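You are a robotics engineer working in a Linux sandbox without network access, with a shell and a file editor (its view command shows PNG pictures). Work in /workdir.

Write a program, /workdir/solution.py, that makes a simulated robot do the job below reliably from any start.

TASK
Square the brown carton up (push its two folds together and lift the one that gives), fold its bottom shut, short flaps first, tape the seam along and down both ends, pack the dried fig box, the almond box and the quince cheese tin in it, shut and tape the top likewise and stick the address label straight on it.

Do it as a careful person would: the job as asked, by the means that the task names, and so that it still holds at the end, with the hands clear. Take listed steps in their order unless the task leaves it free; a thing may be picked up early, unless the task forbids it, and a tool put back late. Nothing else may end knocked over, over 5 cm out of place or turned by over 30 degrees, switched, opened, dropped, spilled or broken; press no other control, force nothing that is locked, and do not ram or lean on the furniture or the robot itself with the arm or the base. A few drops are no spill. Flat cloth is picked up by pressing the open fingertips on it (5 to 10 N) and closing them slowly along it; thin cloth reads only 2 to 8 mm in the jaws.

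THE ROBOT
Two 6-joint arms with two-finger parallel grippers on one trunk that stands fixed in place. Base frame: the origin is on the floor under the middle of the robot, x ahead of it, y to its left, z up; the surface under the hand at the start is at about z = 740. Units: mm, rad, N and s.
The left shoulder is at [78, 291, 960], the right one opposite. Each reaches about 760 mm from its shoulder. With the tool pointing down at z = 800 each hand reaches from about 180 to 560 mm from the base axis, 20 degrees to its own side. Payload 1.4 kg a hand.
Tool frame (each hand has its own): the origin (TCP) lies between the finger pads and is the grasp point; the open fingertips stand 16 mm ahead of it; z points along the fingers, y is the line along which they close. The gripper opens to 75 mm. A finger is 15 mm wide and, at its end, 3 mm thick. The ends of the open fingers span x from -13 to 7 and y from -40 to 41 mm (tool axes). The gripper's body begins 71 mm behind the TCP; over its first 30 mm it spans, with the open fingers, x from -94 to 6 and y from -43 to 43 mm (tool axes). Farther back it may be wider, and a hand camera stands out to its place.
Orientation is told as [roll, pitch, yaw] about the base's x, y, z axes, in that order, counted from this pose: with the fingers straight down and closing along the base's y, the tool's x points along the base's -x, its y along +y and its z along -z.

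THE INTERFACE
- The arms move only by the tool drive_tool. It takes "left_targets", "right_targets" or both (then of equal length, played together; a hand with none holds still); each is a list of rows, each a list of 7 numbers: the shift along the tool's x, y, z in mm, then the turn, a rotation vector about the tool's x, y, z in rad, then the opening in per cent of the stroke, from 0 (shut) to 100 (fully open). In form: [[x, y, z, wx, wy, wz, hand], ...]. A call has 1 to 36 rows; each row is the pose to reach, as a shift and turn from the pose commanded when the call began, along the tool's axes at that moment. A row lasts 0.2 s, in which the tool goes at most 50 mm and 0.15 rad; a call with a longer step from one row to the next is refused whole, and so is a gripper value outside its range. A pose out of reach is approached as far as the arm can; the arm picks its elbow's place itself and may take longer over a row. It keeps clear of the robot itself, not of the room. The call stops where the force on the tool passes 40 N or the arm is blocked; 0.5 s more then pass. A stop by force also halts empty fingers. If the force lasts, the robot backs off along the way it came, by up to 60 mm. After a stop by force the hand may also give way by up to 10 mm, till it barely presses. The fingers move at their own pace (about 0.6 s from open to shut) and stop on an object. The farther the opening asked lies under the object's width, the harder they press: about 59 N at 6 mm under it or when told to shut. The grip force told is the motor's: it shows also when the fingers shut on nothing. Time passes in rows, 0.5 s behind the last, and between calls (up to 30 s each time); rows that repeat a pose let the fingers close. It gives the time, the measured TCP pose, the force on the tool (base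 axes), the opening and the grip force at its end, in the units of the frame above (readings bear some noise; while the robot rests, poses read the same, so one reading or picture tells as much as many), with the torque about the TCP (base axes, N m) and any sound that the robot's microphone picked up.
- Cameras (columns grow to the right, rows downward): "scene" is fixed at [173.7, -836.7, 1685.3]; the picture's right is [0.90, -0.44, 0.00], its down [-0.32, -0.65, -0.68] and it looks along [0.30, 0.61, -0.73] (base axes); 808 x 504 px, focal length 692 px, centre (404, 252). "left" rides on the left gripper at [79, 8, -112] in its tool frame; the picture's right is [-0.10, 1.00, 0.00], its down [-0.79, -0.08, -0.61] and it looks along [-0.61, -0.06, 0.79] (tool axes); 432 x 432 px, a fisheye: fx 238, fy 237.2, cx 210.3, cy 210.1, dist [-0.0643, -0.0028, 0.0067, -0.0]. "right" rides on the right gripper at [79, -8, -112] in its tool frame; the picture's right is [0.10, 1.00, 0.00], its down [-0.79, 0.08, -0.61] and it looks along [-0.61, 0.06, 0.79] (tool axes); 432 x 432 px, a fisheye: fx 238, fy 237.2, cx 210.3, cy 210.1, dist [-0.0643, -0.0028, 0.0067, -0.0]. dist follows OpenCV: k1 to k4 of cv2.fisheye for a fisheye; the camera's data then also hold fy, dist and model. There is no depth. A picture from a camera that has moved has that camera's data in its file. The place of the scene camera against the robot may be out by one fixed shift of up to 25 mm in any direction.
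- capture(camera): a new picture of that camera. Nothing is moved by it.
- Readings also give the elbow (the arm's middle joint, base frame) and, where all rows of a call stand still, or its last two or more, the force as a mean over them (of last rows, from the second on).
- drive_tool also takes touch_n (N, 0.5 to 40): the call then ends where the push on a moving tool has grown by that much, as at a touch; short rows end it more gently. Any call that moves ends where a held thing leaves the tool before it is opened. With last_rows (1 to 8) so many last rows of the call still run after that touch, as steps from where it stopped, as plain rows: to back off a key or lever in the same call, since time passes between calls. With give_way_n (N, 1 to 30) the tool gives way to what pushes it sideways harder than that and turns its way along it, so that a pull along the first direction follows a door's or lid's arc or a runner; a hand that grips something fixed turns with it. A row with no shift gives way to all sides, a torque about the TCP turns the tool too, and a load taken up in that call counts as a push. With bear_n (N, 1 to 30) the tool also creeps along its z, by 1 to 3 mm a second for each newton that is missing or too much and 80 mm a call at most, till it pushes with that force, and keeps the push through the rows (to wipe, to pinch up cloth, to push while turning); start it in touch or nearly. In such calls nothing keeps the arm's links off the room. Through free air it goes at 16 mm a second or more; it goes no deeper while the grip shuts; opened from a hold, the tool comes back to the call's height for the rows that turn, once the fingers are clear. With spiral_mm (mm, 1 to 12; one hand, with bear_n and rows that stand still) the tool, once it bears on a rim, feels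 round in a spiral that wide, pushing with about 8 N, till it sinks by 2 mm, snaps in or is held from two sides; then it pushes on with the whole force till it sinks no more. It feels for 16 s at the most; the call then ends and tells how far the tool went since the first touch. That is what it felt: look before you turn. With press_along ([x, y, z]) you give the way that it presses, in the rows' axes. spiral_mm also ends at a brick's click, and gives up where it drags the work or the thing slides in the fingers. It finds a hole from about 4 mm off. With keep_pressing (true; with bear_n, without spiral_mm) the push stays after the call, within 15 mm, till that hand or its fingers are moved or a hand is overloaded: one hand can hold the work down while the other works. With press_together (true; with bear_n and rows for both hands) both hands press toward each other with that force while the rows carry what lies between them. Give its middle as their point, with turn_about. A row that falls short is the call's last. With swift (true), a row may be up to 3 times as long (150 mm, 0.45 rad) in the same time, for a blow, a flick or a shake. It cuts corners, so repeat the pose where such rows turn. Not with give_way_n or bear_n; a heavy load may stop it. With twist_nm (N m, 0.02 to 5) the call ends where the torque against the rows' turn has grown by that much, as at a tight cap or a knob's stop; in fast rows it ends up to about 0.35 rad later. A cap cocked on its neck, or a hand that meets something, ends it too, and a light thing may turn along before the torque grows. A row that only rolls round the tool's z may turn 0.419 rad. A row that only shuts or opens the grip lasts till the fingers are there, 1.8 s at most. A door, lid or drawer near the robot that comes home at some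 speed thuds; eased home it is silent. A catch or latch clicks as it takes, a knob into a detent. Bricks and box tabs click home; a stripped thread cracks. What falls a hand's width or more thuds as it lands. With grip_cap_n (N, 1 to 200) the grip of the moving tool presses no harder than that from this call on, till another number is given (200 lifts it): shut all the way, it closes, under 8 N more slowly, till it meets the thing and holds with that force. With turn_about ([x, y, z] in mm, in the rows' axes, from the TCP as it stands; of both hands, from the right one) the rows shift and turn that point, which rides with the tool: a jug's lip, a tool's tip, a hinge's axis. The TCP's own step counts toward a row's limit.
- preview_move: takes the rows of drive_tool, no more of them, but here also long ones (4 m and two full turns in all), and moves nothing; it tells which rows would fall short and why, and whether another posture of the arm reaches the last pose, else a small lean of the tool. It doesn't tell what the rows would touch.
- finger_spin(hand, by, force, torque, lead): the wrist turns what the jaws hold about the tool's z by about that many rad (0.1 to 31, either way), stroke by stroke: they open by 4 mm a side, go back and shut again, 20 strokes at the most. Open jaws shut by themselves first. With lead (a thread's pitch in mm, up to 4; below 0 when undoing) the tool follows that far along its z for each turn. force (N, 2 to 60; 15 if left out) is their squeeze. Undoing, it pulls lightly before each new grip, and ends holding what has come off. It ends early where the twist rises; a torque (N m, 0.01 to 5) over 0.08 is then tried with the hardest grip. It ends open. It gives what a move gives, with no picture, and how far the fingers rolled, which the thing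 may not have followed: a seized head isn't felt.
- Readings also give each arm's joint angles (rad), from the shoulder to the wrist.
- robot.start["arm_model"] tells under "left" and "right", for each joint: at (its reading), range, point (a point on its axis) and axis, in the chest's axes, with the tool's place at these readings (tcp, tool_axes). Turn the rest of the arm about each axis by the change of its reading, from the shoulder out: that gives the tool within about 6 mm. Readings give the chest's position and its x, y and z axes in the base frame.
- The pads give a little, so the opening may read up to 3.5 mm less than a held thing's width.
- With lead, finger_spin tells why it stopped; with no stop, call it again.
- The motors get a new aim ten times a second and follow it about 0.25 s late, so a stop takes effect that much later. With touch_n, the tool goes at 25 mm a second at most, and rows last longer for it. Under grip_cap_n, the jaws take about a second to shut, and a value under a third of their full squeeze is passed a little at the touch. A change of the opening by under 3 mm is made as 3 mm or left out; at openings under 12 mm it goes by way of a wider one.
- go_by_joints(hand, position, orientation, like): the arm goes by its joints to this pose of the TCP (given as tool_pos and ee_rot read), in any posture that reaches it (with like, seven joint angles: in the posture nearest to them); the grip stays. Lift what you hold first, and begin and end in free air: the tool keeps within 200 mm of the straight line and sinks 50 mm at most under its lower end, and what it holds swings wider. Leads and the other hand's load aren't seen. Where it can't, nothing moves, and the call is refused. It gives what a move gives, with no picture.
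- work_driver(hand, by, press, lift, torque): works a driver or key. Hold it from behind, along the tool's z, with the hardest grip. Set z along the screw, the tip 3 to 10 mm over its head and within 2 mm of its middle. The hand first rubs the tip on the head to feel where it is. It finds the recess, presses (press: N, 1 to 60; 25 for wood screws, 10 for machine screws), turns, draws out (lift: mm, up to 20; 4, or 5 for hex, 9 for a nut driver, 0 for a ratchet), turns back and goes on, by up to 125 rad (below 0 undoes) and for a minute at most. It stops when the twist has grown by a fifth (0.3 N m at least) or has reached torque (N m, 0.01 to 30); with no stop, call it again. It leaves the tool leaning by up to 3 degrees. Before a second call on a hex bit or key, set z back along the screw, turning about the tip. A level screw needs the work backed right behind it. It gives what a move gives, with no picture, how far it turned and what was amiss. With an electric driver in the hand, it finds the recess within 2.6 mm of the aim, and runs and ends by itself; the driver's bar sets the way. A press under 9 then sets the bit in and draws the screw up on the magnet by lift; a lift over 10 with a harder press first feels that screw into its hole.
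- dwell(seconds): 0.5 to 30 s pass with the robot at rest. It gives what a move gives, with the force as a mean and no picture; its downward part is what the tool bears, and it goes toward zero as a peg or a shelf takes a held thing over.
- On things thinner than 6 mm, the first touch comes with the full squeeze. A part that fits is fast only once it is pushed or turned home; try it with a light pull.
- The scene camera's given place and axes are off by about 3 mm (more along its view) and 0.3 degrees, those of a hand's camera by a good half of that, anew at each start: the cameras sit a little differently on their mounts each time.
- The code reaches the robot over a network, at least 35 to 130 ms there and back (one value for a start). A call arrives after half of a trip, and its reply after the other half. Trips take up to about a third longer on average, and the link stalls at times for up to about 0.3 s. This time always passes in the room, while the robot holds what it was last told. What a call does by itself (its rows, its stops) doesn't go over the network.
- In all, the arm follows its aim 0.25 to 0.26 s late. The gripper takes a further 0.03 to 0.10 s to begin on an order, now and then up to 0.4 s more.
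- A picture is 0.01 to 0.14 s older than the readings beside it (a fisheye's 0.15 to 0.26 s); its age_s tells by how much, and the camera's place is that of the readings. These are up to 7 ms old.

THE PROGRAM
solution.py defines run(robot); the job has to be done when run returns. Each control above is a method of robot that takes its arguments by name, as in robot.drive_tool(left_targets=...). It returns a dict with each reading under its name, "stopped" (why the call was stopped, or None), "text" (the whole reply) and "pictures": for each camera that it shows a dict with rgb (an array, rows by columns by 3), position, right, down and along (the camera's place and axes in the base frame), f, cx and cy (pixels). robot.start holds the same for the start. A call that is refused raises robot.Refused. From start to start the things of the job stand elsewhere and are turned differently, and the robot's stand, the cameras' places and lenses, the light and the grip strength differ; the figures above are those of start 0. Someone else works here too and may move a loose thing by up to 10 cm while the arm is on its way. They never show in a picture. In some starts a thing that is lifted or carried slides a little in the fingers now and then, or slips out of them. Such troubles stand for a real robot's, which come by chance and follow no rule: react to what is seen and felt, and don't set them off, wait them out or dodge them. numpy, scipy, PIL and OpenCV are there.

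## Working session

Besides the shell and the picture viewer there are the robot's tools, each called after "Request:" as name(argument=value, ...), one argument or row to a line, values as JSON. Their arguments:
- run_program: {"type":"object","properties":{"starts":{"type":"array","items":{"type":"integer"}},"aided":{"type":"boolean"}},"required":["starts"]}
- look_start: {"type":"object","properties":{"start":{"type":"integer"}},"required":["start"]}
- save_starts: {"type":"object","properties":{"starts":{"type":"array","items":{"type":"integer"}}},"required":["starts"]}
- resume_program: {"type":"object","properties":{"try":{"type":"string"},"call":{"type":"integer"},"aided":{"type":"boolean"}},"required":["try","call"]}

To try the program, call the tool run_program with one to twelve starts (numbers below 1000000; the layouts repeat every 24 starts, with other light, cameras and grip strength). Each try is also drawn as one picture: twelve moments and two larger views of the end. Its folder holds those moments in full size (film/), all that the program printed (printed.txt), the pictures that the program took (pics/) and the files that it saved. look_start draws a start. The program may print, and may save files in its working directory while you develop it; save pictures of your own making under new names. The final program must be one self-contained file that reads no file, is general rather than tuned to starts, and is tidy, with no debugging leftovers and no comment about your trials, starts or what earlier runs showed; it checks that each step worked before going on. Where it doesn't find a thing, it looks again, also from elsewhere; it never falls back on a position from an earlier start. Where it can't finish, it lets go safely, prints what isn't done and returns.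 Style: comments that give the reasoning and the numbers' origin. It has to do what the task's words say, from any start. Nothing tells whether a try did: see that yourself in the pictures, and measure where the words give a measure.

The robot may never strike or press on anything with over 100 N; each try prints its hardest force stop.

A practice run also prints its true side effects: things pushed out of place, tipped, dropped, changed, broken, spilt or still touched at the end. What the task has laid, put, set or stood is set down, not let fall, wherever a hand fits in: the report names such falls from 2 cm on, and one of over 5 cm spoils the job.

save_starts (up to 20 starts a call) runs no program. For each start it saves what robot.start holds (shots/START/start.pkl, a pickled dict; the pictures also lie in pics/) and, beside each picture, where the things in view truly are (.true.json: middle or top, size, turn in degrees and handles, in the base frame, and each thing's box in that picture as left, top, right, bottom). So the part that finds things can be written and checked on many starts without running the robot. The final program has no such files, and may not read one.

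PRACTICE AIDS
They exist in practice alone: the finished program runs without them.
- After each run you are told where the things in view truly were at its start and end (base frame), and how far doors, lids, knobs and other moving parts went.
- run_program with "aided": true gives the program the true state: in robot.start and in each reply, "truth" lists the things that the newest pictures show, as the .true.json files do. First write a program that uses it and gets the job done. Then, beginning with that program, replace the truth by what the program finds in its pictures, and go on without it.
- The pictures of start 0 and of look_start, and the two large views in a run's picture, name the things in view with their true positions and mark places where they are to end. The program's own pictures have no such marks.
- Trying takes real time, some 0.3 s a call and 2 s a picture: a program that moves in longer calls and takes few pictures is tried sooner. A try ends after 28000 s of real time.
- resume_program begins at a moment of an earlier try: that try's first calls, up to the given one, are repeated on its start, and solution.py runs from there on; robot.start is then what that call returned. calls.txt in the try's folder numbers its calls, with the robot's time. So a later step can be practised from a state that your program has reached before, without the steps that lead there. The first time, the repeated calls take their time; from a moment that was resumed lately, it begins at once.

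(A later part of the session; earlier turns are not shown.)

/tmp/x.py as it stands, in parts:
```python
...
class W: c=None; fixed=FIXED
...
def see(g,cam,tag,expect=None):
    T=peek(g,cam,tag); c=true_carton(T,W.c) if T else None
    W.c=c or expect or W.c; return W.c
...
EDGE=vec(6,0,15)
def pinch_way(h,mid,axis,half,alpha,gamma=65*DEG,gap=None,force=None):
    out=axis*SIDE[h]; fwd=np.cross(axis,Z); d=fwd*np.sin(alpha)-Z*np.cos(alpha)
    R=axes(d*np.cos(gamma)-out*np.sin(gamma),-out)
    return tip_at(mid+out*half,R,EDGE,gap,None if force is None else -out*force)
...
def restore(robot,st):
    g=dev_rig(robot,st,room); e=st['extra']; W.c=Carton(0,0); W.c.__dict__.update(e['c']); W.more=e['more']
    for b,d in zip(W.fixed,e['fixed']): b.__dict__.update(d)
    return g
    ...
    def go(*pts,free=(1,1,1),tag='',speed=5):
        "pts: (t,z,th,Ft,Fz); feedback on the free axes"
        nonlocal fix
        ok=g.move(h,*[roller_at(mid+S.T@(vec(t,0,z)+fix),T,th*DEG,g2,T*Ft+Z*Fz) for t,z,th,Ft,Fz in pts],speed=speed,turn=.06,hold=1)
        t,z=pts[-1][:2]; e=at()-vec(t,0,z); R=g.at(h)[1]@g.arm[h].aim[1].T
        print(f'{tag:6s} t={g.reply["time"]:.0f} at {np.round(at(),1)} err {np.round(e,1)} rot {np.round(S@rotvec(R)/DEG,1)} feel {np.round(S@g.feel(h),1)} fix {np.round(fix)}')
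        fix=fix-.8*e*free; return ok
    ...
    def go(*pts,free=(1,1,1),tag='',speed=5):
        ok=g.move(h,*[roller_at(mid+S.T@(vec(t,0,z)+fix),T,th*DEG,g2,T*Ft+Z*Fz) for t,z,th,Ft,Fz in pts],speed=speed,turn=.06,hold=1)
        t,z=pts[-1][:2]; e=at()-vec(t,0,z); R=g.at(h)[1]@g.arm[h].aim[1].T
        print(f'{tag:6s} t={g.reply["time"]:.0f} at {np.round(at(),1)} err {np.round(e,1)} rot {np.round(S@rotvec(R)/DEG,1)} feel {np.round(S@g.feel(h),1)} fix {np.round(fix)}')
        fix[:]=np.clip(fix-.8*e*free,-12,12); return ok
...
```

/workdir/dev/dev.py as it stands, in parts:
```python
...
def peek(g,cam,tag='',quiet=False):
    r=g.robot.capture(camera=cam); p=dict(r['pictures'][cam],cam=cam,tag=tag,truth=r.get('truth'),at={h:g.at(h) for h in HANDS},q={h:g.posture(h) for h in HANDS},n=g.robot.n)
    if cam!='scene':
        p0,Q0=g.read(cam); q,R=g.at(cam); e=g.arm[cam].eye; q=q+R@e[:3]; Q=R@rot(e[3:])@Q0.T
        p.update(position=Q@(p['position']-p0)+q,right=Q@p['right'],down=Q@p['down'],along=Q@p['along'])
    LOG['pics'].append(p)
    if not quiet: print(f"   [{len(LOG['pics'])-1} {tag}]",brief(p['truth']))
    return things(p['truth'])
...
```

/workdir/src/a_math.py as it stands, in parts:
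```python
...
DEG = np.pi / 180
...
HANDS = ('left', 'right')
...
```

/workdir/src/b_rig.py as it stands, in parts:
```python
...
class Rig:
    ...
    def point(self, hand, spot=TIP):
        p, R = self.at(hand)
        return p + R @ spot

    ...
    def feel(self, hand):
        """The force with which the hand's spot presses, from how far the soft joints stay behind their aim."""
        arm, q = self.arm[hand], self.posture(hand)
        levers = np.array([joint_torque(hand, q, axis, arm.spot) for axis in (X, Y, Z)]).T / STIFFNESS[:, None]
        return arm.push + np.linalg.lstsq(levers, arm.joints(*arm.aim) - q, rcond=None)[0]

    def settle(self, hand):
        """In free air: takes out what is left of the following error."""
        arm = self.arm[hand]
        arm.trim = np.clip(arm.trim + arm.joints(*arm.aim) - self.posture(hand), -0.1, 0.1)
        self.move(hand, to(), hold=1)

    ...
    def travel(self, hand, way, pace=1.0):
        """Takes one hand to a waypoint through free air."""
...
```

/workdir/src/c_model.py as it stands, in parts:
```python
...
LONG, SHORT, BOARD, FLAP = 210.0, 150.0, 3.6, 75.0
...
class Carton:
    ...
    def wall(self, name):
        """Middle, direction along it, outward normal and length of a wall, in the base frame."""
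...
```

```bash
cd /workdir && cat dev/x0.py
```

```text
DRY=False
FIXED=[Box((353,113,758),Rz(-84*DEG),(100,52,36)),Box((417,288,757),Rz(-80*DEG),(85,50,34)),Box((385,-385,762),np.eye(3),(52,52,44)),Box((621,200,777),np.eye(3),(120,120,76)),Box((514,-466,769),Rz(10*DEG),(310,130,58)),Box((950,-50,870),np.eye(3),(260,440,265))]
class W: c=None; fixed=FIXED
def room(): return W.fixed+(W.c.boxes() if W.c else [])
def see(g,cam,tag,expect=None):
    T=peek(g,cam,tag); c=true_carton(T,W.c) if T else None
    W.c=c or expect or W.c; return W.c
def square(g):
    c=W.c; A=c.R
    RL=A@axes(vec(np.sin(40*DEG),0,-np.cos(40*DEG)),Y); pin=vec(-3,2.5*np.sign((A.T@RL)[0,1]),16)
    lip=lambda x,z: c.place(-RIM+x,-15,-75+z)
    low=vec(-3,-14.5,16); g.arm['left'].spot=pin; g.arm['right'].spot=low
    def fold(t,r=141,x=-110,out=3.5):
        f=np.clip((t/DEG-60)/60,0,1); R=A@Rz(20*DEG*f)@Rx(35*DEG)@Rz(-25*DEG*f)@DOWN
        return tip_at(c.place(x,-105-r*np.cos(t),-75-out+r*np.sin(t)),R,low)
    g.travel('left',tip_at(lip(0,45),RL,pin,gap=0)); w=fold(0,160); g.travel('right',to(w[0]+70*Z,w[1],25))
    g.go(left=[tip_at(lip(2,8),RL,pin)],right=[to(w[0]+5*Z)],speed=9)
    g.move('left',tip_at(lip(3.5,-.5),RL,pin),speed=2,hold=2); g.move('left',to(push=A@vec(2,0,-14)),hold=1); show(g,'left','pin')
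    g.move('right',fold(0,158,out=5.5),fold(0,141,out=5.5),speed=3,hold=1)
    g.move('right',*[fold(t*DEG) for t in range(5,40,5)],speed=4); see(g,'right','35')
    g.move('right',*[fold(t*DEG,141 if t<100 else 136) for t in range(40,138,5)],speed=8,hold=2); show(g,'right'); see(g,'right','145')
    g.move('right',*[fold(t*DEG,136) for t in range(130,80,-5)],speed=10)
    g.shift('right',A@vec(0,-15,50),speed=12); see(g,'right','free',c.copy(skew=np.pi/2))
    g.move('left',to(push=np.zeros(3)),to(g.arm['left'].aim[0]+A@vec(-40,0,50)),speed=12)
    for h in HANDS: g.arm[h].spot=TIP
EDGE=vec(6,0,15)
def pinch_way(h,mid,axis,half,alpha,gamma=65*DEG,gap=None,force=None):
    out=axis*SIDE[h]; fwd=np.cross(axis,Z); d=fwd*np.sin(alpha)-Z*np.cos(alpha)
    R=axes(d*np.cos(gamma)-out*np.sin(gamma),-out)
    return tip_at(mid+out*half,R,EDGE,gap,None if force is None else -out*force)
def tumble(g,c,off,xy,yaw1=0,a0=56*DEG,turn=np.pi/2,F=11,gap=50,gamma=65*DEG):
    mid=(c.wall('front')[0]+c.wall('back')[0])/2+off; axis=c.R[:,2]*np.sign(c.R[1,2]); half=SHORT/2+BOARD
    both=lambda *a,**k:{h:[pinch_way(h,*a,gamma=gamma,**k)] for h in HANDS}
    for h in HANDS:
        g.arm[h].spot=EDGE; g.travel(h,pinch_way(h,mid+Z*15,axis,half+30,a0,gamma,gap=gap))
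    g.go(**both(mid,axis,half+12,a0),speed=12); g.go(**both(mid,axis,half,a0),speed=3); g.go(**both(mid,axis,half,a0,force=F),hold=1)
    show(g,'left','pinch'); show(g,'right')
    ways={h:[] for h in HANDS}; pts=np.vstack([b.corners() for b in c.boxes()])-mid; yaw=heading(axis)-np.pi/2
    Q=lambda t:Rz(yaw1*np.clip(2.5*t-1.5,0,1))@Ry(np.clip(t,0,1)*turn)@Rz(-yaw*min(1,5*t)); low=lambda t:-(pts@Q(t).T)[:,2].min()
    for t in np.linspace(0,1,13):
        m=mid+(vec(*xy,0)-mid)*min(1,2.5*t); m[2]=TABLE+max(low(t),low(t+.04))+18
        for h in HANDS: ways[h].append(pinch_way(h,m,Q(t)@axis,half,a0-t*turn,gamma,force=F))
    g.go(**{h:w[:7] for h,w in ways.items()},speed=10,turn=.07,hold=1); show(g,'left','up'); show(g,'right'); peek(g,'scene','half')
    g.go(**{h:w[7:] for h,w in ways.items()},speed=10,turn=.07,hold=1); show(g,'left','up'); show(g,'right'); peek(g,'scene','turned')
    m[2]=TABLE+low(1); a=a0-turn; ax=Q(1)@axis
    g.go(**both(m-2*Z,ax,half,a,force=F),speed=4,hold=1); show(g,'left','down'); show(g,'right'); peek(g,'scene','down')
    g.go(**both(m,ax,half,a,force=0)); g.go(**both(m,ax,half+25,a),speed=6)
    for h in HANDS: g.arm[h].spot=TIP
    W.c=c.copy(p=m+Q(1)@(c.p-mid),R=Q(1)@c.R); return see(g,'scene','lying')
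def stand_pose(xy,psi,end='bottom'):
    "that end up, left wall toward heading psi"
    x=Z*END[end]; y=level(psi); return Carton(vec(*xy,TABLE+(RIM if end=='bottom' else LID)),np.column_stack([x,y,np.cross(x,y)]))
def flap_grip(c,end,w,ang,r=55,beta=0,cam=-1,along=0,gap=None):
    crease,up,out=c.hinge(end,w); d=up*np.cos(ang)-out*np.sin(ang); y=c.wall(w)[1]
    if w in('front','back'): y=c.R[:,1]
    return to(crease+d*r+y*along,axes(-d*np.cos(beta)+y*np.sin(beta),y*cam),gap)
def lowest(c): return min(b.corners()[:,2].min() for b in c.boxes())
def stand_up(g,c,end,goal,h='right',b=52*DEG,sag=-3*DEG,peeks=True,tilt=25*DEG,along=0):
    g.arm[h].spot=np.zeros(3)
    w=flap_grip(c,end,'back',-tilt,along=along,beta=b,gap=50); w0=flap_grip(c,end,'back',-3*DEG,along=along,beta=b); w[0]=w0[0]+8*Z
    g.travel(h,to(w0[0]-c.R[:,0]*48*-END[end],w[1],50)); g.move(h,to(w0[0]),speed=10); g.move(h,to(w[0],gap=0),hold=4); show(g,h,'grip')
    e=flap_grip(goal,end,'back',sag,along=along,beta=b); spin=rotvec(w[1].T@e[1]); ways=[to(w[0]+Z*50)]
    pts=(np.vstack([x.corners() for x in c.boxes()])-w0[0])@w0[1]
    for t in np.linspace(0,1,9)[1:]:
        R=w[1]@rot(spin*t); p=w[0]+(e[0]-w[0])*t; p[2]=TABLE+28-(pts@R[2]).min(); ways.append(to(p,R))
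    for k in range(0,9,3):
        g.move(h,*ways[k:k+3],speed=12,turn=.08,hold=2)
        if peeks: show(g,h,'way'); peek(g,'left' if k<6 else 'right','way')
    g.move(h,to(e[0]),speed=5,hold=1); show(g,h,'down')
    g.move(h,flap_grip(goal,end,'back',0,along=along,beta=b),speed=5,turn=.06,hold=1); show(g,h,'down'); see(g,'right','upright',goal)
ROLLER=vec(107,-61,0)
GUN_BALLS=np.array([(r*np.cos(a),r*np.sin(a),0,30) for r,n in((28,7),) for a in np.arange(n)*2*np.pi/n]+[(u,-25,0,17) for u in(-70,-100,-125,-150,-175)]+[(u,-50,w,15) for u in(55,80,105) for w in(-14,14)])
def gun_truth(T):
    t=T['red tape gun']; R=Rz(t['yaw']*DEG); return vec(*t['centre'])+R@vec(36.5,8,0),R
def gun_grip(lam,cam,u,w=-6): return vec(u,-25,w),axes(vec(np.sin(lam),0,-np.cos(lam)),cam*vec(-np.cos(lam),0,-np.sin(lam)))
def gun_way(pose,grip,up=0,gap=None): return to(pose[0]+pose[1]@grip[0]+Z*up,pose[1]@grip[1],gap)
def gun_hold(g,grip):
    a=g.arm['right']; f=lambda p:(p-grip[0])@grip[1]
    a.held=np.c_[f(GUN_BALLS[:,:3]),GUN_BALLS[:,3]]; a.load=(5,f(vec(0,-15,0))); a.spot=f(ROLLER); a.width=22
def drop(g,h):
    a=g.arm[h]; a.held=a.load=a.width=None; a.spot=TIP
def gun_box(pose): return Box(pose[0]+pose[1]@vec(-36.5,-8,0),pose[1],(310,130,58))
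def gun_take(g,pose,grip):
    h='right'; g.travel(h,gun_way(pose,grip,70,50)); g.move(h,gun_way(pose,grip),speed=12,hold=1); show(g,h,'at gun'); g.move(h,to(gap=0),hold=4); gun_hold(g,grip); W.fixed[4]=Box((0,0,0),np.eye(3),(1,1,1))
    g.move(h,gun_way(pose,grip,45),speed=10,hold=1); show(g,h,'lifted')
def gun_put(g,pose,grip):
    h='right'; g.travel(h,gun_way(pose,grip,45)); g.move(h,gun_way(pose,grip,2),speed=7); drop(g,h); g.move(h,to(),hold=1); g.move(h,to(gap=50),hold=2); W.fixed[4]=gun_box(pose); g.move(h,gun_way(pose,grip,70),speed=20)
def gunR(T,th):
    u=-np.cos(th)*Z+np.sin(th)*T; v=-np.sin(th)*Z-np.cos(th)*T; return np.column_stack([u,v,np.cross(u,v)])
def roller_at(point,T,th,grip,push=None):
    G=gunR(T,th); return to(point+G@(grip[0]-ROLLER),G@grip[1],None,push)
def move_box(g,i,xy,yaw,h='left'):
    b=W.fixed[i]; a=heading(b.R[:,0]); sw=heading(b.centre-mount(h)); a=sw+wrap(a-sw,np.pi); R=Rz(a)@DOWN; p=vec(*b.centre[:2],762)
    g.travel(h,to(p+Z*70,R,75)); g.move(h,to(p),speed=15,hold=1); g.grip(h,0,25); g.arm[h].width=52; show(g,h,'box'); g.move(h,to(p+Z*70))
    q=vec(*xy,762); g.move(h,to(q+Z*70,Rz(yaw)@DOWN),to(q+Z*15)); g.move(h,to(q),speed=5,hold=1); g.grip(h,75); g.arm[h].width=None; g.move(h,to(q+Z*70))
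    W.fixed[i]=Box(vec(*xy,b.centre[2]),Rz(yaw),b.half*2)
def keep(g,name): mark(g,name,dict(c=W.c.__dict__,fixed=[b.__dict__ for b in W.fixed],more=getattr(W,'more',None)))
def restore(robot,st):
    g=dev_rig(robot,st,room); e=st['extra']; W.c=Carton(0,0); W.c.__dict__.update(e['c']); W.more=e['more']
    for b,d in zip(W.fixed,e['fixed']): b.__dict__.update(d)
    return g
ENDS=np.array([(6,0,16),(-10,0,16)])
def press_way(c,end,w,a,lean,cam,r=58,lift=0,gap=None,side=0,yaw=0):
    "fingertips on the flap's outer face; tool leans outward; cam=+1 camera outward"
    crease,up,out=c.hinge(end,w); R=Rz(yaw)@axes(-up*np.cos(lean)-out*np.sin(lean),cam*(out*np.cos(lean)-up*np.sin(lean)))
    n=out*np.cos(a)+up*np.sin(a); P=c.on_flap(end,w,a,r,lift)+c.wall(w)[1]*side
    p=P-R@TIP; return to(p-n*((p+ENDS@R.T-P)@n).min(),R,gap)
def lean_for(a,cam): return np.interp(a/DEG,[0,90,135],[55,35,35] if cam>0 else [50,15,-2])*DEG
def held_pose(g,h,end,b=52*DEG,along=-40):
    "the square carton that hangs on the hand, stood on the table"
    p,R=g.at(h); y=unit(vec(-R[1,1],R[0,1],0)); y=y*np.sign(y@R[:,2]); c=stand_pose((0,0),heading(y),end)
    c.p[:2]+=(p-flap_grip(c,end,'back',0,along=along,beta=b)[0])[:2]; return c
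def bend(g,c,end,jobs,angles,look='left',gain=.9,top=14):
    "jobs: hand -> (wall, way(a)); force feedback"
    F={h:0*Z for h in jobs}; a0=angles[0]
    for a in angles[1:]:
        ways={}
        for h,(w,way) in jobs.items():
            ways[h]=[]
            for t in (.5,1):
                x=way(a0+(a-a0)*t); x[3]=rot(np.cross(c.hinge(end,w)[2],c.hinge(end,w)[1])*(a-a0)*t*DEG*(h==next(iter(jobs))))@F[h]; ways[h].append(x)
        g.go(**ways,speed=7); a0=a; s=f'{a:4.0f}'
        for h,(w,way) in jobs.items():
            f=g.feel(h); F[h]=g.arm[h].push+gain*(f-g.arm[h].push); F[h]*=min(1,top/max(norm(F[h]),1e-6))
            _,up,out=c.hinge(end,w); n=out*np.cos(a*DEG)+up*np.sin(a*DEG)
            s+=f"  {h[0]} Fn {-f@n:.1f} F {np.round(f,1)} err {np.round(g.point(h)-g.arm[h].aim[0]-g.arm[h].aim[1]@TIP)}"
        print(s)
        if look and (a in(30,35,60,90) or a==angles[-1]): peek(g,look,f'{a}')

def hold_way(c,end,w,s,ang=0,b=52*DEG,off=40,r=55,gap=None):
    "s=+-1: the hand leans toward s*(carton y) (long flaps)"
    crease,up,out=c.hinge(end,w); d=up*np.cos(ang)-out*np.sin(ang); y=c.R[:,1 if w in('front','back') else 2]*s
    return to(crease+d*r+y*off,axes(-d*np.cos(b)-y*np.sin(b),y),gap)
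def hung(g,h,c,end,w,s,off=40):
    p,R=g.at(h); y=unit(vec(-R[1,1],R[0,1],0)); y=y*np.sign(y@c.R[:,1]); n=stand_pose((0,0),heading(y),end)
    n.p[:2]+=(p-hold_way(n,end,w,s,off=off)[0])[:2]; n.flaps=dict(c.flaps); return n
def take_flap(g,h,c,end,w,s,off=40):
    x=hold_way(c,end,w,s,off=off); g.arm[h].spot=0*Z; g.travel(h,to(x[0]+45*Z,x[1],45)); g.move(h,to(x[0]),speed=10); g.move(h,to(gap=0),hold=4); show(g,h,'flap')
def leave_flap(g,h):
    g.move(h,to(gap=40),hold=2); g.shift(h,40*Z-20*g.arm[h].aim[1][:,2],speed=14); g.arm[h].spot=TIP
def fold_short(g,h,c,end,w,near,yaw,top=150,dwell=0,again=0,d=70,first=0):
    def way(a,**k):
        x=press_way(c,end,w,a*DEG,np.interp(a,[0,90,150],[60,30,20])*DEG,1,yaw=yaw,**k); x[0]=x[0]+c.hinge(end,near)[2]*(75-d); return x
    g.travel(h,way(first,lift=25,gap=0)); g.move(h,way(first,lift=2),speed=6)
    bend(g,c,end,{h:(w,way)},[a for a in (0,10,20,35,50,70,90,110,130) if first<=a<top]+[top,top],h,top=9)
    if dwell: g.wait(dwell); peek(g,h,'dwelt')
    for _ in range(again):
        P=g.arm[h].push; x=[way(a,lift=3) for a in (130,110,90,70)]; x[0][3]=0*Z; g.move(h,*x,speed=12); peek(g,h,'up'); x=[way(a) for a in (90,110,130,top)]; x[-1][3]=P; g.move(h,*x,speed=10,hold=2); peek(g,h,'again')
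    back=[way(a,lift=3) for a in np.linspace(top,top*.4,5)[1:]]+[way(top*.3,lift=20)]
    back[0][3]=0*Z; g.move(h,*back,speed=12); c.flaps[end,w]=.6*(top-10)*DEG; W.c=c; see(g,h,'free')
def swing(g,h,c,end,w,s,goal,lift=6):
    a=heading(c.R[:,1]); turn=wrap(heading(goal.R[:,1])-a); ways=[]
    for t in np.linspace(0,1,9):
        x=hold_way(stand_pose((c.p+(goal.p-c.p)*t)[:2],a+turn*t,end),end,w,s); ways.append(to(x[0]+lift*Z,x[1]))
    g.move(h,*ways,x,speed=12,turn=.09,hold=1); W.c=goal.copy(flaps=dict(c.flaps)); return hung(g,h,W.c,end,w,s)
HOME={'left':to(vec(330,260,1000),DOWN),'right':to(vec(330,-260,1000),DOWN)}
def seam_frame(c,end):
    "middle of the lid, direction toward the far end, direction to the left; which long wall is on the left"
    mid=(c.wall('front')[0]+c.wall('back')[0])/2+Z*LID; far=c.R[:,1]*np.sign(c.R[0,1]); left=np.cross(Z,far)
    wl='front' if c.hinge(end,'front')[2]@left>0 else 'back'
    return mid,far,left,{'left':wl,'right':'back' if wl=='front' else 'front'}




def edge_way(c,end,w,a,lean,along=0,lift=0,V=0,H=0,gap=None,pitch=0,cam=1):
    "fingertip end on the flap's outer top corner"
    crease,up,out=c.hinge(end,w); y=c.wall(w)[1]; far=y*np.sign(y[0])
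    R=rot(np.cross(far,Z)*pitch)@axes(-up*np.cos(lean)-out*np.sin(lean),cam*(out*np.cos(lean)-up*np.sin(lean)))
    return tip_at(c.on_flap(end,w,a*DEG,FLAP)+far*along+Z*lift-R@vec(-1,0,0)*0,R,vec(-2,0,16),gap,-Z*V-out*H)
def crease_long(g,h,c,end,w,lean=18*DEG,along=-10,pitch=0,look=True):
    a0=c.flaps[end,w]/DEG; way=lambda a,**k:edge_way(c,end,w,a,lean,along,pitch=pitch,**k)
    g.travel(h,way(a0,lift=18,gap=0)); g.move(h,way(a0,lift=1),speed=5,hold=1); show(g,h,'edge'); g.move(h,way(a0,V=8),hold=1); show(g,h,'edge')
    V=lambda a:np.interp(a,[0,35,60,90],[9,9,7.5,4.5]); H=lambda a:np.interp(a,[0,15,60,90],[0,1.2,.5,0])
    for A in ([8,15,22],[30,38,45],[53,60,68],[75,82,88,91]):
        g.move(h,*[way(a,V=V(a),H=H(a)) for a in A],speed=6,hold=1); show(g,h,f'{A[-1]}'); print('    feel',g.feel(h))
        if look: peek(g,h,f'{A[-1]}')
    g.move(h,way(80,V=2),way(65,lift=3),way(50,lift=8),way(45,lift=25),speed=10); c.flaps[end,w]=50*DEG; W.c=c; return see(g,h,'free')
def straddle(g,c,end,at=-35,pitch=33*DEG,F=14,wide=60,gap=40,h='left'):
    mid,far,left,ws=seam_frame(c,end); R=axes(-Z*np.cos(pitch)+far*np.sin(pitch),-far); spot=vec(6,0,16); g.arm[h].spot=spot
    way=lambda z,gap=None,F=0:tip_at(mid+far*at+Z*z,R,spot,gap,-Z*F)
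    g.travel(h,way(68,wide)); g.move(h,way(40),speed=8); g.move(h,way(28,F=6),way(18,F=11),speed=4,hold=1); show(g,h,'straddle'); peek(g,'right','half')
    g.move(h,way(8,gap,F=13),way(0,F=F),speed=4,hold=2); show(g,h,'straddle'); print(g.feel(h))
    for w in ws.values(): c.flaps[end,w]=90*DEG
    W.c=c; return see(g,'right','shut')

def get_gun(g):
    h='right'; pose=(vec(514,-466,769)+Rz(10*DEG)@vec(36.5,8,0),Rz(10*DEG)); g1=gun_grip(10*DEG,1,-105)
    gun_take(g,pose,g1)
    R=Rz(62*DEG); pose2=(vec(450,-510,769)-R@vec(-105,-25,0),R); gun_put(g,pose2,g1)
    T=peek(g,h,'put',True)
    if 'red tape gun' in T: pose2=gun_truth(T)
    g2=gun_grip(8*DEG,-1,-80); gun_take(g,pose2,g2); return g2
def tape_way(c,end,s,th,grip,F=0,off=0):
    "roller s mm along the wrap from the far edge's start (negative: down the far wall); each corner counts 20 mm"
    mid,far,left,ws=seam_frame(c,end); T=-far; a=LONG/2+BOARD; r=12.5+off
    if s<0: P,n=mid-T*a+Z*s,-T
    elif s<20: t=s/20*np.pi/2; P,n=mid-T*a,-T*np.cos(t)+Z*np.sin(t)
    elif s<20+2*a: P,n=mid+T*(s-20-a),Z
    elif s<40+2*a: t=(s-20-2*a)/20*np.pi/2; P,n=mid+T*a,Z*np.cos(t)+T*np.sin(t)
    else: P,n=mid+T*a-Z*(s-40-2*a),T
    return roller_at(P+n*r,T,th*DEG,grip,-n*F)
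def tapeinfo(T):
    for k,v in T.items():
        if 'tape' in k: print('     ',{a:b for a,b in v.items() if a not in('box','size','name')},k)

def tape(g,c,end,g2,down=50):
    h='right'; mid,far,left,ws=seam_frame(c,end); T=-far; a=LONG/2+BOARD; S=np.array([T,left,Z]); r=12.5
    fix=np.zeros(3)
    def at(): return S@(g.point(h,g.arm[h].spot)-mid)
    def go(*pts,free=(1,1,1),tag='',speed=5):
        "pts: (t,z,th,Ft,Fz); feedback on the free axes"
        nonlocal fix
        ok=g.move(h,*[roller_at(mid+S.T@(vec(t,0,z)+fix),T,th*DEG,g2,T*Ft+Z*Fz) for t,z,th,Ft,Fz in pts],speed=speed,turn=.06,hold=1)
        t,z=pts[-1][:2]; e=at()-vec(t,0,z); R=g.at(h)[1]@g.arm[h].aim[1].T
        print(f'{tag:6s} t={g.reply["time"]:.0f} at {np.round(at(),1)} err {np.round(e,1)} rot {np.round(S@rotvec(R)/DEG,1)} feel {np.round(S@g.feel(h),1)} fix {np.round(fix)}')
        fix=fix-.8*e*free; return ok
    go((-a-r,-down,0,0,0),free=(0,1,1),tag='touch',speed=4); go((-a-r,-down,0,4,0),free=(0,1,1),tag='press')
    go((-a-r,-down/2,0,4,.7),free=(0,1,1),tag='up'); go((-a-r,-4,0,4,.7),free=(0,1,1),tag='up')
    for k in range(8):
        go((-a-r+3*k,2+3*k,0,4,.7),free=(0,1,0),tag='edge')
        if at()[0]>-a-2 or (DRY and k==2): break
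    peek(g,'scene','edge',True); t=at()[0]; fix[2]=0; fix[0]=0
    go((t+5,r,0,1,-6),free=(1,1,0),tag='top')
    go((-a+40,r,0,1,-7),free=(1,1,0),tag='top'); go((-a+75,r,-5,1,-7),free=(1,1,0),tag='top'); peek(g,'scene','top')
    g.move('left',to(push=0*Z),to(g.arm['left'].aim[0]+35*Z),speed=10); peek(g,'left','let go'); g.move('left',to(g.arm['left'].aim[0]+150*left+40*Z),speed=25)
    for t,th in ((0,-15),(35,-28),(70,-42),(a-14,-52)): go((t,r,th,1,-7),free=(1,1,0),tag='top')
    peek(g,'scene','top'); W.fix=fix; return go,at
def rehold(g,c,end,at=35,F=12):
    mid,far,left,ws=seam_frame(c,end); d=unit(left-.3*far); R=axes(-Z*np.cos(25*DEG)-d*np.sin(25*DEG),d); spot=vec(6,0,16); h='left'; g.arm[h].spot=spot
    P=mid+far*at+left*10; g.travel(h,tip_at(P+Z*25,R,spot,40)); g.move(h,tip_at(P,R,spot),speed=6); g.move(h,to(push=-F*Z),hold=1); show(g,h,'rehold'); peek(g,h,'rehold')
def taper(g,c,end,g2,fix):
    h='right'; mid,far,left,ws=seam_frame(c,end); T=-far; S=np.array([T,left,Z]); fix=np.array(fix,float)
    def at(): return S@(g.point(h,g.arm[h].spot)-mid)
    def go(*pts,free=(1,1,1),tag='',speed=5):
        ok=g.move(h,*[roller_at(mid+S.T@(vec(t,0,z)+fix),T,th*DEG,g2,T*Ft+Z*Fz) for t,z,th,Ft,Fz in pts],speed=speed,turn=.06,hold=1)
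        t,z=pts[-1][:2]; e=at()-vec(t,0,z); R=g.at(h)[1]@g.arm[h].aim[1].T
        print(f'{tag:6s} t={g.reply["time"]:.0f} at {np.round(at(),1)} err {np.round(e,1)} rot {np.round(S@rotvec(R)/DEG,1)} feel {np.round(S@g.feel(h),1)} fix {np.round(fix)}')
        fix[:]=np.clip(fix-.8*e*free,-12,12); return ok
    return go,at,fix
```

```bash
cd /workdir && for i in 6 7 8; do echo "--- x$i"; cat dev/x$i.py; done; cat dev/b.sh dev/fake.py dev/sheet.py; dev/L; ls runs | tail -5; ls runs/045*
```

```text
--- x6
def short_way(c,end,w,a,**k):
    d=np.interp(a,[25,90],[28,70]); way=press_way(c,end,w,a*DEG,lean_for(a*DEG,1),1,**k); way[0]=way[0]+c.R[:,2]*(75-d); return way
def exp(robot,st):
    g=restore(robot,st)
    goal=stand_pose((430,0),82*DEG); stand_up(g,W.c,'bottom',goal,peeks=False,along=-40); keep(g,'held')
    c=W.c; back=c.wall('back')[0]; c=c.copy(skew=np.pi/2); c.p=c.p+back-c.wall('back')[0]
    way=lambda a,**k:short_way(c,'bottom','left',a,yaw=20*DEG,**k); h='left'
    g.travel(h,way(0,lift=30,gap=0)); g.move(h,way(0,lift=2),speed=6)
    a0=0
    for a1 in (10,20,35,60,90,115,135):
        g.move(h,*[way(a) for a in list(np.arange(a0,a1,10))+[a1]],speed=6,hold=2); show(g,'left',f'{a1}'); show(g,'right'); peek(g,'left',f'{a1}')
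        a0=a1
        if a1 in(90,135):
            g.move(h,*[way(a) for a in np.arange(a1,a1-81,-10)],speed=8,hold=2); peek(g,'left','back'); a0=a1-80
    keep(g,'short')
--- x7
def exp(robot,st):
    g=restore(robot,st); end='bottom'
    c=hung(g,'right',W.c,end,'back',-1); print(c.p,c.R[:,1])
    fold_short(g,'left',c,end,'left','back',15*DEG,top=70,d=28)
    fold_short(g,'left',c,end,'left','back',15*DEG,dwell=20,first=20); c=hung(g,'right',c,end,'back',-1)
    leave_flap(g,'right'); take_flap(g,'left',c,end,'front',1); c=hung(g,'left',c,end,'front',1); print(c.p,c.R[:,1]); see(g,'right','handed')
    fold_short(g,'right',c,end,'right','front',0,again=3,d=60); g.travel('right',HOME['right'])
    c=swing(g,'left',c,end,'front',1,stand_pose((450,30),162*DEG)); leave_flap(g,'left'); see(g,'left','swung'); g.wait(20); see(g,'left','later')
    keep(g,'shorts')
--- x8
def exp(robot,st):
    g=restore(robot,st); c=W.c; F=7; gap=70; gamma=68*DEG; a0=55*DEG
    mid=(c.wall('front')[0]+c.wall('back')[0])/2; axis=c.R[:,2]*np.sign(c.R[1,2]); half=SHORT/2+BOARD
    both=lambda *a,**k:{h:[pinch_way(h,*a,gamma=gamma,**k)] for h in HANDS}
    def tell(tag):
        show(g,'left',tag); show(g,'right'); T=peek(g,'scene',tag); k=true_carton(T) if T else None
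        if k:
            for h in HANDS:
                p,R=g.at(h); print('      ',h,'tips in carton',[np.round((p+R@vec(6,y,16)-k.p)@k.R,1) for y in(-gap/2-1.5,gap/2+1.5)],'feel',g.feel(h))
    for h in HANDS:
        g.arm[h].spot=EDGE; g.travel(h,pinch_way(h,mid,axis,half+25,a0,gamma,gap=gap)); g.settle(h)
    g.go(**both(mid,axis,half,a0),speed=5); g.go(**both(mid,axis,half,a0,force=F),hold=1); tell('pinch')
    m=mid+Z*50; g.go(**both(m,axis,half,a0),speed=8); tell('lift'); g.wait(4); tell('wait')
    for a in (40,20,0,-20):
        g.go(**both(m,axis,half,a*DEG),turn=.06); tell(f'a{a}')
#!/bin/bash
# usage: b.sh exp.py [run mark]
cd /workdir
cat src/[a-c]*.py dev/dev.py $1 > solution.py
python3 - "$2" "$3" >> solution.py <<'G'
import sys,pickle,glob
st=None;n=0
if sys.argv[1]:
    run=glob.glob(f'/workdir/runs/{sys.argv[1]}*')[0]; d=pickle.load(open(run+'/log.pkl','rb'))
    _,n,st=[m for m in d['marks'] if m[0]==sys.argv[2]][-1]; print('resume',run.split('/')[-1],'call',n,file=sys.stderr)
print(f'ST={st!r}\nN0={n}')
G
python3 -c "import ast;ast.parse(open('/workdir/solution.py').read())"
# offline stand-in for the robot: follows commands exactly; reports arm-arm and reach problems
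import sys,pickle,numpy as np
src=open('/workdir/solution.py').read(); ns={}; exec(src,ns); globals().update(ns)
class Fake:
    Refused=RuntimeError
    def __init__(s):
        s.start=pickle.load(open('/workdir/shots/6/start.pkl','rb')); s.r={k:v for k,v in s.start.items()}
        if ns['ST']:
            st=pickle.loads(ns['ST'])
            for h in HANDS: s.put(h,*st['arm'][h]['sent'])
            s.start=dict(s.r)
    def put(s,h,p,R): s.r[h+'_tool_pos']=list(p); s.r[h+'_ee_rot']=list(Rotation.from_matrix(R@DOWN).as_euler('xyz'))
    def drive_tool(s,**kw):
        for h in HANDS:
            t=kw.get(h+'_targets')
            if t is None: continue
            t=np.array(t); d=np.diff(np.vstack([np.zeros(7),t]),axis=0)
            if np.linalg.norm(d[:,:3],axis=1).max()>50 or np.linalg.norm(d[:,3:6],axis=1).max()>.15: print('TOO LONG ROW',h,np.linalg.norm(d[:,:3],axis=1).max(),np.linalg.norm(d[:,3:6],axis=1).max())
            e=s.r[h+'_ee_rot']; R=Rz(e[2])@Ry(e[1])@Rx(e[0])@DOWN; s.put(h,s.r[h+'_tool_pos']+R@t[-1,:3],R@rot(t[-1,3:6])); n=len(t); s.r[h+'_grip_width']=t[-1,6]*.75
        s.r['time']+=n*.2+.6; s.r['stopped']=None; return dict(s.r)
    def dwell(s,seconds): s.r['time']+=seconds; return dict(s.r)
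    def capture(s,camera): return dict(s.r,truth=None)
play=ns['Rig'].play
def checked(g,rows,**kw):
    q={h:g.arm[h].joints(np.array([r[0] for r in rows[h]]),np.array([r[1] for r in rows[h]])) if h in rows else g.arm[h].joints(*g.arm[h].aim) for h in HANDS}
    b={h:g.arm[h].balls(q[h],rows[h][-1][2] if h in rows else None) for h in HANDS}; ap=apart(b['left'],b['right'])
    m={h[0]:round(g.arm[h].reach(np.array([r[0] for r in rows[h]]),np.array([r[1] for r in rows[h]])),2) for h in rows}
    ob={h[0]:round(clear_of(b[h],ns.get('FIXED',[]))) for h in rows}
    if ap<15 or min(m.values())<.12 or min(ob.values())<10: print(f'   !! t={g.reply["time"]:.0f} apart {ap:.0f} reach {m} obst {ob}',file=sys.stdout)
    return play(g,rows,**kw)
ns['Rig'].play=checked; ns['DRY']=True
np.set_printoptions(suppress=True,precision=2,linewidth=200)
ns['peek']=lambda *a,**k:{}; ns['show']=lambda *a,**k:None
spy=ns['Spy'](Fake()); ns['exp'](spy,pickle.loads(ns['ST']) if ns['ST'] else None)
import sys,pickle,glob,numpy as np,cv2
from PIL import Image
# usage: sheet.py [run|last] cols scale idx[:x0,y0,x1,y1]...
run=sys.argv[1]
run=sorted(glob.glob('/workdir/runs/*'))[-1] if run=='last' else glob.glob(f'/workdir/runs/{run}*')[0]
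d=pickle.load(open(run+'/log.pkl','rb')); cols=int(sys.argv[2]); H=int(sys.argv[3])
sel=sys.argv[4:] or [str(i) for i in range(len(d['pics']))]
ims=[]
for a in sel:
    i,*c=a.split(':'); p=d['pics'][int(i)]; im=p['rgb']
    if c: x0,y0,x1,y1=map(int,c[0].split(',')); im=im[y0:y1,x0:x1]
    im=cv2.resize(im,(int(im.shape[1]*H/im.shape[0]),H),interpolation=cv2.INTER_CUBIC if H>im.shape[0] else cv2.INTER_AREA)
    cv2.putText(im,f"{i} {p['tag']}",(4,16),0,.55,(255,255,0),2); ims.append(im)
rows=[np.hstack(ims[i:i+cols]) for i in range(0,len(ims),cols)]
W=max(r.shape[1] for r in rows)
Image.fromarray(np.vstack([np.pad(r,((0,0),(0,W-r.shape[1]),(0,0))) for r in rows])).save('/workdir/v/s.png')
print(run,len(d['pics']),W,H*len(rows))
pinch    t=486 l spot [444.  79. 869.] err [-1.   1.4 -1.9] [-0.2  0.  -0.1] F [-2.4  9.1  2.6] w 70.0
         t=486 r spot [448. -80. 872.] err [ 0.9 -0.2  1.1] [0.1 0.4 0. ] F [ 0.7 -9.2  0.9] w 69.7
   [0 pinch] bB=90 fB=90 rB=93 bT=1 fT=1 lT=0 rT=1 rw=87 c=[446  -2 871] x[ 0.  0. -1.] y[-1.   -0.01 -0.  ]
       left tips in carton [array([-27.7, -19.4,  79.5]), array([32.1, 22.5, 79. ])] feel [ 0.19 -7.86 -0.86]
       right tips in carton [array([ 29. ,  19.6, -77.8]), array([-30.5, -22.7, -77.5])] feel [0.19 7.3  0.28]
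lift     t=489 l spot [445.  79. 915.] err [ 0.3  1.6 -6.1] [0.1 0.9 0.2] F [ 3.2  7.2 -6.1] w 70.0
         t=489 r spot [448. -80. 919.] err [ 1.1 -0.1 -2.5] [-0.4  1.1 -0.2] F [ 1.7 -7.2 -2.5] w 69.8
   [1 lift] bB=90 fB=90 rB=93 bT=1 fT=1 lT=0 rT=1 rw=87 c=[446  -2 917] x[-0.01 -0.01 -1.  ] y[-1.   -0.01  0.01]
       left tips in carton [array([-28.7, -20.7,  79.4]), array([30.9, 21.5, 79.5])] feel [ 0.38 -7.8   0.45]
       right tips in carton [array([ 28.3,  19.5, -77.8]), array([-31.2, -22.9, -77.6])] feel [0.62 7.39 1.87]
wait     t=493 l spot [445.  79. 915.] err [ 0.2  1.5 -6. ] [0.1 0.9 0.2] F [ 2.1  7.6 -3.7] w 70.1
         t=493 r spot [448. -80. 919.] err [ 1.1 -0.  -2.4] [-0.4  1.1 -0.2] F [ 2.3 -7.4 -3. ] w 69.8
   [2 wait] bB=90 fB=90 rB=92 bT=1 fT=1 lT=0 rT=1 rw=87 c=[446  -2 917] x[-0.01 -0.01 -1.  ] y[-1.   -0.01  0.01]
       left tips in carton [array([-28.7, -20.7,  79.3]), array([30.9, 21.6, 79.4])] feel [ 0.36 -7.74  0.44]
       right tips in carton [array([ 28.4,  19.4, -77.7]), array([-31. , -23. , -77.5])] feel [0.6  7.33 1.86]
a40      t=495 l spot [446.  79. 915.] err [ 1.5  1.5 -6.5] [0.3 0.  0.4] F [-0.8  7.9 -2.9] w 70.1
         t=495 r spot [448. -80. 920.] err [ 0.5  0.4 -1.5] [-0.5  0.1 -0.2] F [-2.8 -8.8 -0.8] w 69.8
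   [3 a40] bB=90 fB=90 rB=92 bT=1 fT=1 lT=0 rT=1 rw=87 c=[446  -1 918] x[-0.25 -0.02 -0.97] y[-0.97  0.01  0.25]
       left tips in carton [array([-28.6, -20.9,  79.1]), array([30.9, 21.3, 79.1])] feel [-0.46 -7.   -0.05]
       right tips in carton [array([ 29.5,  19.6, -77.4]), array([-29.9, -22.8, -77.4])] feel [-0.05  6.78  0.79]
a20      t=497 l spot [446.  78. 921.] err [ 1.7  1.  -0.2] [-0.1 -1.4 -0.1] F [-4.   7.4  1.8] w 70.0
         t=497 r spot [447. -79. 924.] err [-0.3  1.1  2.6] [-0.1 -0.5  0.1] F [-3.9 -6.6  0.3] w 69.8
   [4 a20] bB=90 fB=90 lB=90 rB=92 bT=1 fT=1 lT=0 rT=1 rw=87 c=[410  -2 871] x[ 0. -0. -1.] y[-1.   -0.02 -0.  ]
       left tips in carton [array([-62.7, -71.7,  78. ]), array([-36.1,  -3.8,  78.1])] feel [-0.62 -6.86 -0.59]
       right tips in carton [array([-39.2,  -1.5, -77.2]), array([-64.8, -69.9, -77. ])] feel [-0.08  6.63  0.12]
a0       t=499 l spot [447.  78. 921.] err [ 2.5  0.7 -0.1] [-0.3 -0.8 -0.1] F [-4.8  4.8  0.7] w 70.0
         t=499 r spot [446. -78. 926.] err [-1.4  2.1  5.1] [ 0.3 -0.5  0.3] F [-4.7 -4.1  0.2] w 69.8
   [5 a0] bB=90 fB=90 lB=90 rB=92 bT=1 fT=1 lT=0 rT=1 rw=87 c=[410  -1 871] x[-0.  0. -1.] y[-1.   -0.02  0.  ]
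       left tips in carton [array([-49.9, -75.1,  77.7]), array([-48.9,  -2.1,  77.8])] feel [ 0.09 -7.26 -0.3 ]
       right tips in carton [array([-54.3,   1.8, -76.3]), array([-55. , -71.2, -75.9])] feel [ 0.03  6.3  -0.25]
a-20     t=501 l spot [448.  78. 919.] err [ 3.   0.8 -2.7] [0.3 0.2 0.2] F [ 0.3  3.6 -0.7] w 70.0
         t=501 r spot [446. -77. 926.] err [-0.7  2.9  4.8] [-0.2  0.3  0.6] F [-7.  -3.2  0.7] w 69.8
   [6 a-20] bB=90 fB=90 lB=90 rB=92 bT=1 fT=1 lT=0 rT=1 rw=87 c=[410  -1 871] x[ 0.  0. -1.] y[-1.   -0.02 -0.  ]
       left tips in carton [array([-34.2, -73.7,  77.5]), array([-59.5,  -5.2,  77.6])] feel [-0.39 -7.16  0.34]
       right tips in carton [array([-67. ,  -0.3, -75.6]), array([-41.7, -68.8, -75.5])] feel [ 2.26  7.25 -0.47]
041_start6
042_start6
043_start6
044_start6
045_start6
calls.txt
film
film.png
log.pkl
log.txt
pics
printed.txt
solution.py
```

```bash
cd /workdir
cat > dev/x8.py <<'E'
def exp(robot,st):
    g=restore(robot,st); half=SHORT/2+BOARD
    for h in HANDS: g.arm[h].spot=EDGE
    def frame():
        c=W.c; return (c.wall('front')[0]+c.wall('back')[0])/2, c.R[:,2]*np.sign(c.R[1,2])
    both=lambda *a,**k:{h:[pinch_way(h,*a,**k)] for h in HANDS}
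    mid,axis=frame(); F=5
    for h in HANDS: g.travel(h,pinch_way(h,mid+Z*20,axis,half+25,55*DEG,68*DEG,gap=70)); g.settle(h)
    for gap,gam,al in ((70,68,55),(70,68,35),(70,68,15),(70,60,35),(70,74,35),(0,74,35),(0,68,35),(0,60,35),(0,68,55)):
        a=al*DEG; gamma=gam*DEG; m=mid+Z*20
        g.go(**both(m,axis,half+10,a,gamma,gap=gap),hold=1); g.go(**both(m,axis,half,a,gamma),speed=5); g.go(**both(m,axis,half,a,gamma,force=F),hold=1)
        z0={h:g.point(h,EDGE)[2] for h in HANDS}; s=f'gap {gap} gam {gam} al {al}:'
        for d in (15,35):
            g.go(**both(m-Z*d,axis,half,a,gamma),speed=5,hold=1)
            s+=f' | {d}: '+' '.join(f'{h[0]} dz {g.point(h,EDGE)[2]-z0[h]:.1f} f {np.round(g.feel(h)[1:],1)}' for h in HANDS)
        print(s)
        g.go(**both(m-Z*15,axis,half+10,a,gamma,force=0))
    see(g,'scene','after')
    for trial in range(2):
        mid,axis=frame(); F=7; gamma=68*DEG; a0=55*DEG
        g.go(**both(mid,axis,half+15,a0,gamma,gap=70,force=0)); g.go(**both(mid,axis,half,a0,gamma),speed=5); g.go(**both(mid,axis,half,a0,gamma,force=F),hold=1)
        m=mid+Z*60; g.go(**both(m,axis,half,a0,gamma),speed=8)
        for a in (40,33,26,20,10,0):
            g.go(**both(m,axis,half,a*DEG,gamma),turn=.06); print(trial,a,'t',g.reply['time'],*[f'{h[0]} ez {g.point(h,EDGE)[2]-m[2]:.1f} f {np.round(g.feel(h),1)}' for h in HANDS])
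        peek(g,'scene','turned')
        g.go(**both(m,axis,half,a0,gamma),turn=.06); g.go(**both(mid,axis,half,a0,gamma),speed=8); g.go(**both(mid,axis,half+25,a0,gamma,force=0)); see(g,'scene','back')
E
dev/B dev/x8.py 043 upright | grep -v '^gap\|^[01] '
```

```text
   !! t=41 apart 177 reach {'l': 0.15, 'r': 0.11} obst {'l': 52, 'r': 61}
   !! t=48 apart 164 reach {'l': 0.15, 'r': 0.11} obst {'l': 34, 'r': 41}
   !! t=49 apart 177 reach {'l': 0.15, 'r': 0.11} obst {'l': 61, 'r': 61}
   !! t=56 apart 164 reach {'l': 0.15, 'r': 0.11} obst {'l': 48, 'r': 41}resume 043_start6 call 242
```

Request:
resume_program(
  try="043_start6",
  call=242,
  aided=true,
)

```text
start 6: the program ran to its end; ended at 603 s after 89 calls; force stops 0; side effects: parcel label is still touched; picture: runs/046_start6/film.png
truly, at the start (base frame, mm): dried fig box middle [353.0, 113.0, 758.0], turned -84.0 degrees; brown carton inside top [440.0, -55.0, 818.0], turned -90.0 degrees; almond box middle [417.0, 288.0, 757.0], turned -80.0 degrees; quince cheese tin middle [385.0, -385.0, 762.0], turned -90.0 degrees; address label middle [595.0, 200.0, 815.0], turned -90.0 degrees; brown carton back bottom flap middle [396.0, -205.0, 751.0], turned to 0.0 degrees (shut 90.0, open 0.0); brown carton right bottom flap middle [400.0, -235.0, 744.0], turned to -0.0 degrees (shut 90.0, open 0.0); brown carton back wall middle [490.0, -205.0, 751.0], turned to 178.0 degrees (shut 90.0, open 0.0); brown carton front bottom flap middle [396.0, -55.0, 742.0], turned to 0.0 degrees (shut 90.0, open 0.0); brown carton right wall middle [490.0, -235.0, 744.0], turned to 2.0 degrees (shut 90.0, open 0.0); brown carton left bottom flap middle [400.0, -25.0, 748.0], turned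 to 0.0 degrees (shut 90.0, open 0.0); brown carton left wall middle [490.0, -25.0, 748.0], turned to 2.0 degrees (shut 90.0, open 0.0); brown carton back top flap middle [584.0, -205.0, 751.0], turned to 0.0 degrees (shut 90.0, open 0.0); brown carton right top flap middle [580.0, -235.0, 744.0], turned to -0.0 degrees (shut 90.0, open 0.0); label feeder middle [621.0, 200.0, 777.0], turned -90.0 degrees; brown carton front top flap middle [584.0, -55.0, 742.0], turned to 0.0 degrees (shut 90.0, open 0.0)
truly, at the end (base frame, mm): brown carton middle [466.0, -75.0, 848.0], turned 88.0 degrees; dried fig box middle [418.0, 396.0, 758.0], turned 10.0 degrees; quince cheese tin middle [385.0, -386.0, 762.0], turned -91.0 degrees; address label middle [595.0, 200.0, 815.0], turned -90.0 degrees; brown carton back wall middle [471.0, 78.0, 849.0], turned to 92.6 degrees (shut 90.0, open 0.0); brown carton back bottom flap middle [526.0, 38.0, 847.0], turned to 89.4 degrees (shut 90.0, open 0.0); brown carton front bottom flap middle [523.0, -39.0, 850.0], turned to 89.9 degrees (shut 90.0, open 0.0); brown carton left wall middle [469.0, -3.0, 955.0], turned to 87.4 degrees (shut 90.0, open 0.0); brown carton back top flap middle [377.0, 80.0, 849.0], turned to 1.4 degrees (shut 90.0, open 0.0); brown carton front top flap middle [372.0, -72.0, 848.0], turned to 0.8 degrees (shut 90.0, open 0.0); brown carton right wall middle [469.0, 6.0, 742.0], turned to 87.4 degrees (shut 90.0, open 0.0); brown carton left top flap middle [379.0, 0.0, 955.0], turned to 0.3 degrees (shut 90.0, open 0.0); label feeder middle [621.0, 200.0, 777.0], turned -90.0 degrees; brown carton right top flap middle [379.0, 9.0, 742.0], turned to 1.0 degrees (shut 90.0, open 0.0); red tape gun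 middle [467.0, -438.0, 769.0], turned 62.0 degrees; leaflet middle [879.0, -130.0, 873.0], turned -90.0 degrees
truly, parts that move: brown carton back bottom flap turns from 90 (shut) to 0 (open) degrees: 0 at the start, 0 to 90.1 on the way, 89.4 at the end; brown carton right bottom flap turns from 90 (shut) to 0 (open) degrees: -0 at the start, -0 to 92.6 on the way, 91.6 at the end; brown carton back wall turns from 90 (shut) to 0 (open) degrees: 178 at the start, 92.6 to 178 on the way, 92.6 at the end; brown carton front bottom flap turns from 90 (shut) to 0 (open) degrees: 0 at the start, 0 to 90.1 on the way, 89.9 at the end; brown carton right wall turns from 90 (shut) to 0 (open) degrees: 2 at the start, 2 to 87.4 on the way, 87.4 at the end; brown carton left bottom flap turns from 90 (shut) to 0 (open) degrees: 0 at the start, 0 to 0 on the way, 0 at the end; brown carton left wall turns from 90 (shut) to 0 (open) degrees: 2 at the start, 2 to 87.4 on the way, 87.4 at the end; brown carton back top flap turns from 90 (shut) to 0 (open) degrees: 0 at the start, -0.1 to 1.5 on the way, 1.4 at the end
```

```bash
cd /workdir && dev/L
```

```text
gap 70 gam 68 al 55: | 15: l dz -1.0 f [-7.1 -3.1] r dz -0.5 f [ 6.5 -2.6] | 35: l dz -15.1 f [-7.9 -4.5] r dz -15.0 f [ 6.8 -4.4]
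gap 70 gam 68 al 35: | 15: l dz -15.0 f [-6.3 -0.2] r dz -14.2 f [5. 0.] | 35: l dz -33.9 f [-6.3  0. ] r dz -33.5 f [5.5 0.5]
gap 70 gam 68 al 15: | 15: l dz -15.0 f [-6.8  0.2] r dz -13.6 f [5.7 0.4] | 35: l dz -34.4 f [-6.8  0.2] r dz -35.7 f [5.2 0.4]
gap 70 gam 60 al 35: | 15: l dz -13.9 f [-6.1  0.1] r dz -14.6 f [6.  0.9] | 35: l dz -34.8 f [-6.1  0.2] r dz -36.0 f [6.  1.2]
gap 70 gam 74 al 35: | 15: l dz -0.9 f [-6.1 -3.6] r dz -0.2 f [ 5.7 -3.3] | 35: l dz -16.4 f [-6.7 -5. ] r dz -14.3 f [ 5.1 -5.5]
gap 0 gam 74 al 35: | 15: l dz -1.5 f [-6.3 -2.8] r dz -1.1 f [ 5.1 -3.4] | 35: l dz -14.0 f [-5.8 -5.9] r dz -15.1 f [ 5.  -5.1]
gap 0 gam 68 al 35: | 15: l dz -13.6 f [-5.7 -0.2] r dz -15.4 f [ 5. -0.] | 35: l dz -32.0 f [-5.6 -0.5] r dz -34.7 f [5.8 1. ]
gap 0 gam 60 al 35: | 15: l dz -12.9 f [-5.4 -0.3] r dz -15.8 f [5.1 0.2] | 35: l dz -33.4 f [-5.9  0.1] r dz -37.9 f [5.4 0.7]
gap 0 gam 68 al 55: | 15: l dz -1.7 f [-6.  -3.9] r dz -1.0 f [ 5.7 -2.5] | 35: l dz -13.4 f [-6.8 -6.2] r dz -13.1 f [ 5.6 -4.8]
   [0 after] bB=90 fB=90 rB=92 bT=0 fT=-0 lT=0 rT=1 rw=87 c=[450  -2 871] x[ 0. -0. -1.] y[-1.   -0.02 -0.  ]
0 40 t 566.1 l ez -2.1 f [ 1.3 -8.3  1. ] r ez -3.7 f [-0.7  6.3  1. ]
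0 33 t 567.4 l ez 2.0 f [-0.1 -7.2 -0.6] r ez -2.3 f [-0.6  6.4  1.1]
0 26 t 568.7 l ez 3.2 f [-0.2 -7.2 -0.7] r ez -0.4 f [-1.3  5.8  0.3]
0 20 t 569.9 l ez 4.8 f [ 1.3 -8.3 -0.1] r ez 0.4 f [0.2 7.  0.8]
0 10 t 571.2 l ez 4.7 f [-0.  -7.2 -0.8] r ez 0.5 f [-0.   6.6  0.7]
0 0 t 572.4 l ez 4.9 f [-0.3 -7.1 -0.6] r ez 1.2 f [-0.   6.4  0.6]
   [1 turned] bB=90 fB=90 rB=92 bT=0 fT=0 lT=0 rT=3 rw=87 c=[501   1 895] x[-0.88  0.01 -0.47] y[-0.47 -0.04  0.88]
   [2 back] bB=90 fB=90 rB=92 bT=2 fT=1 lT=0 rT=1 rw=87 c=[517  -1 852] x[-1.    0.02  0.  ] y[-0.   -0.05  1.  ]
1 40 t 588.4 l ez 4.2 f [-0.4 -7.4 -0.4] r ez -9.6 f [-0.3  5.8  1.2]
1 33 t 589.7 l ez 7.0 f [-0.  -7.7 -0.5] r ez -10.2 f [-1.2  5.2  0.9]
1 26 t 591.1 l ez 7.4 f [-0.  -7.6 -0.6] r ez -4.7 f [-0.1  5.9  0.7]
1 20 t 592.2 l ez 6.7 f [-1.3 -6.9 -0.8] r ez -2.1 f [0.5 6.3 0.8]
1 10 t 593.5 l ez 5.5 f [-0.3 -7.4 -0.1] r ez 1.0 f [-0.7  5.7 -0.1]
1 0 t 594.8 l ez 6.2 f [ 0.5 -7.6 -0.3] r ez 0.8 f [1.3 6.5 0.4]
   [3 turned] bB=90 fB=90 rB=92 bT=1 fT=1 rT=1 rw=87 c=[456   3 852] x[-1.    0.04  0.  ] y[-0.   -0.05  1.  ]
   [4 back] bB=89 fB=90 rB=92 bT=1 fT=1 lT=0 rT=1 rw=87 c=[469   1 852] x[-1.    0.03 -0.  ] y[-0.   -0.05  1.  ]
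```

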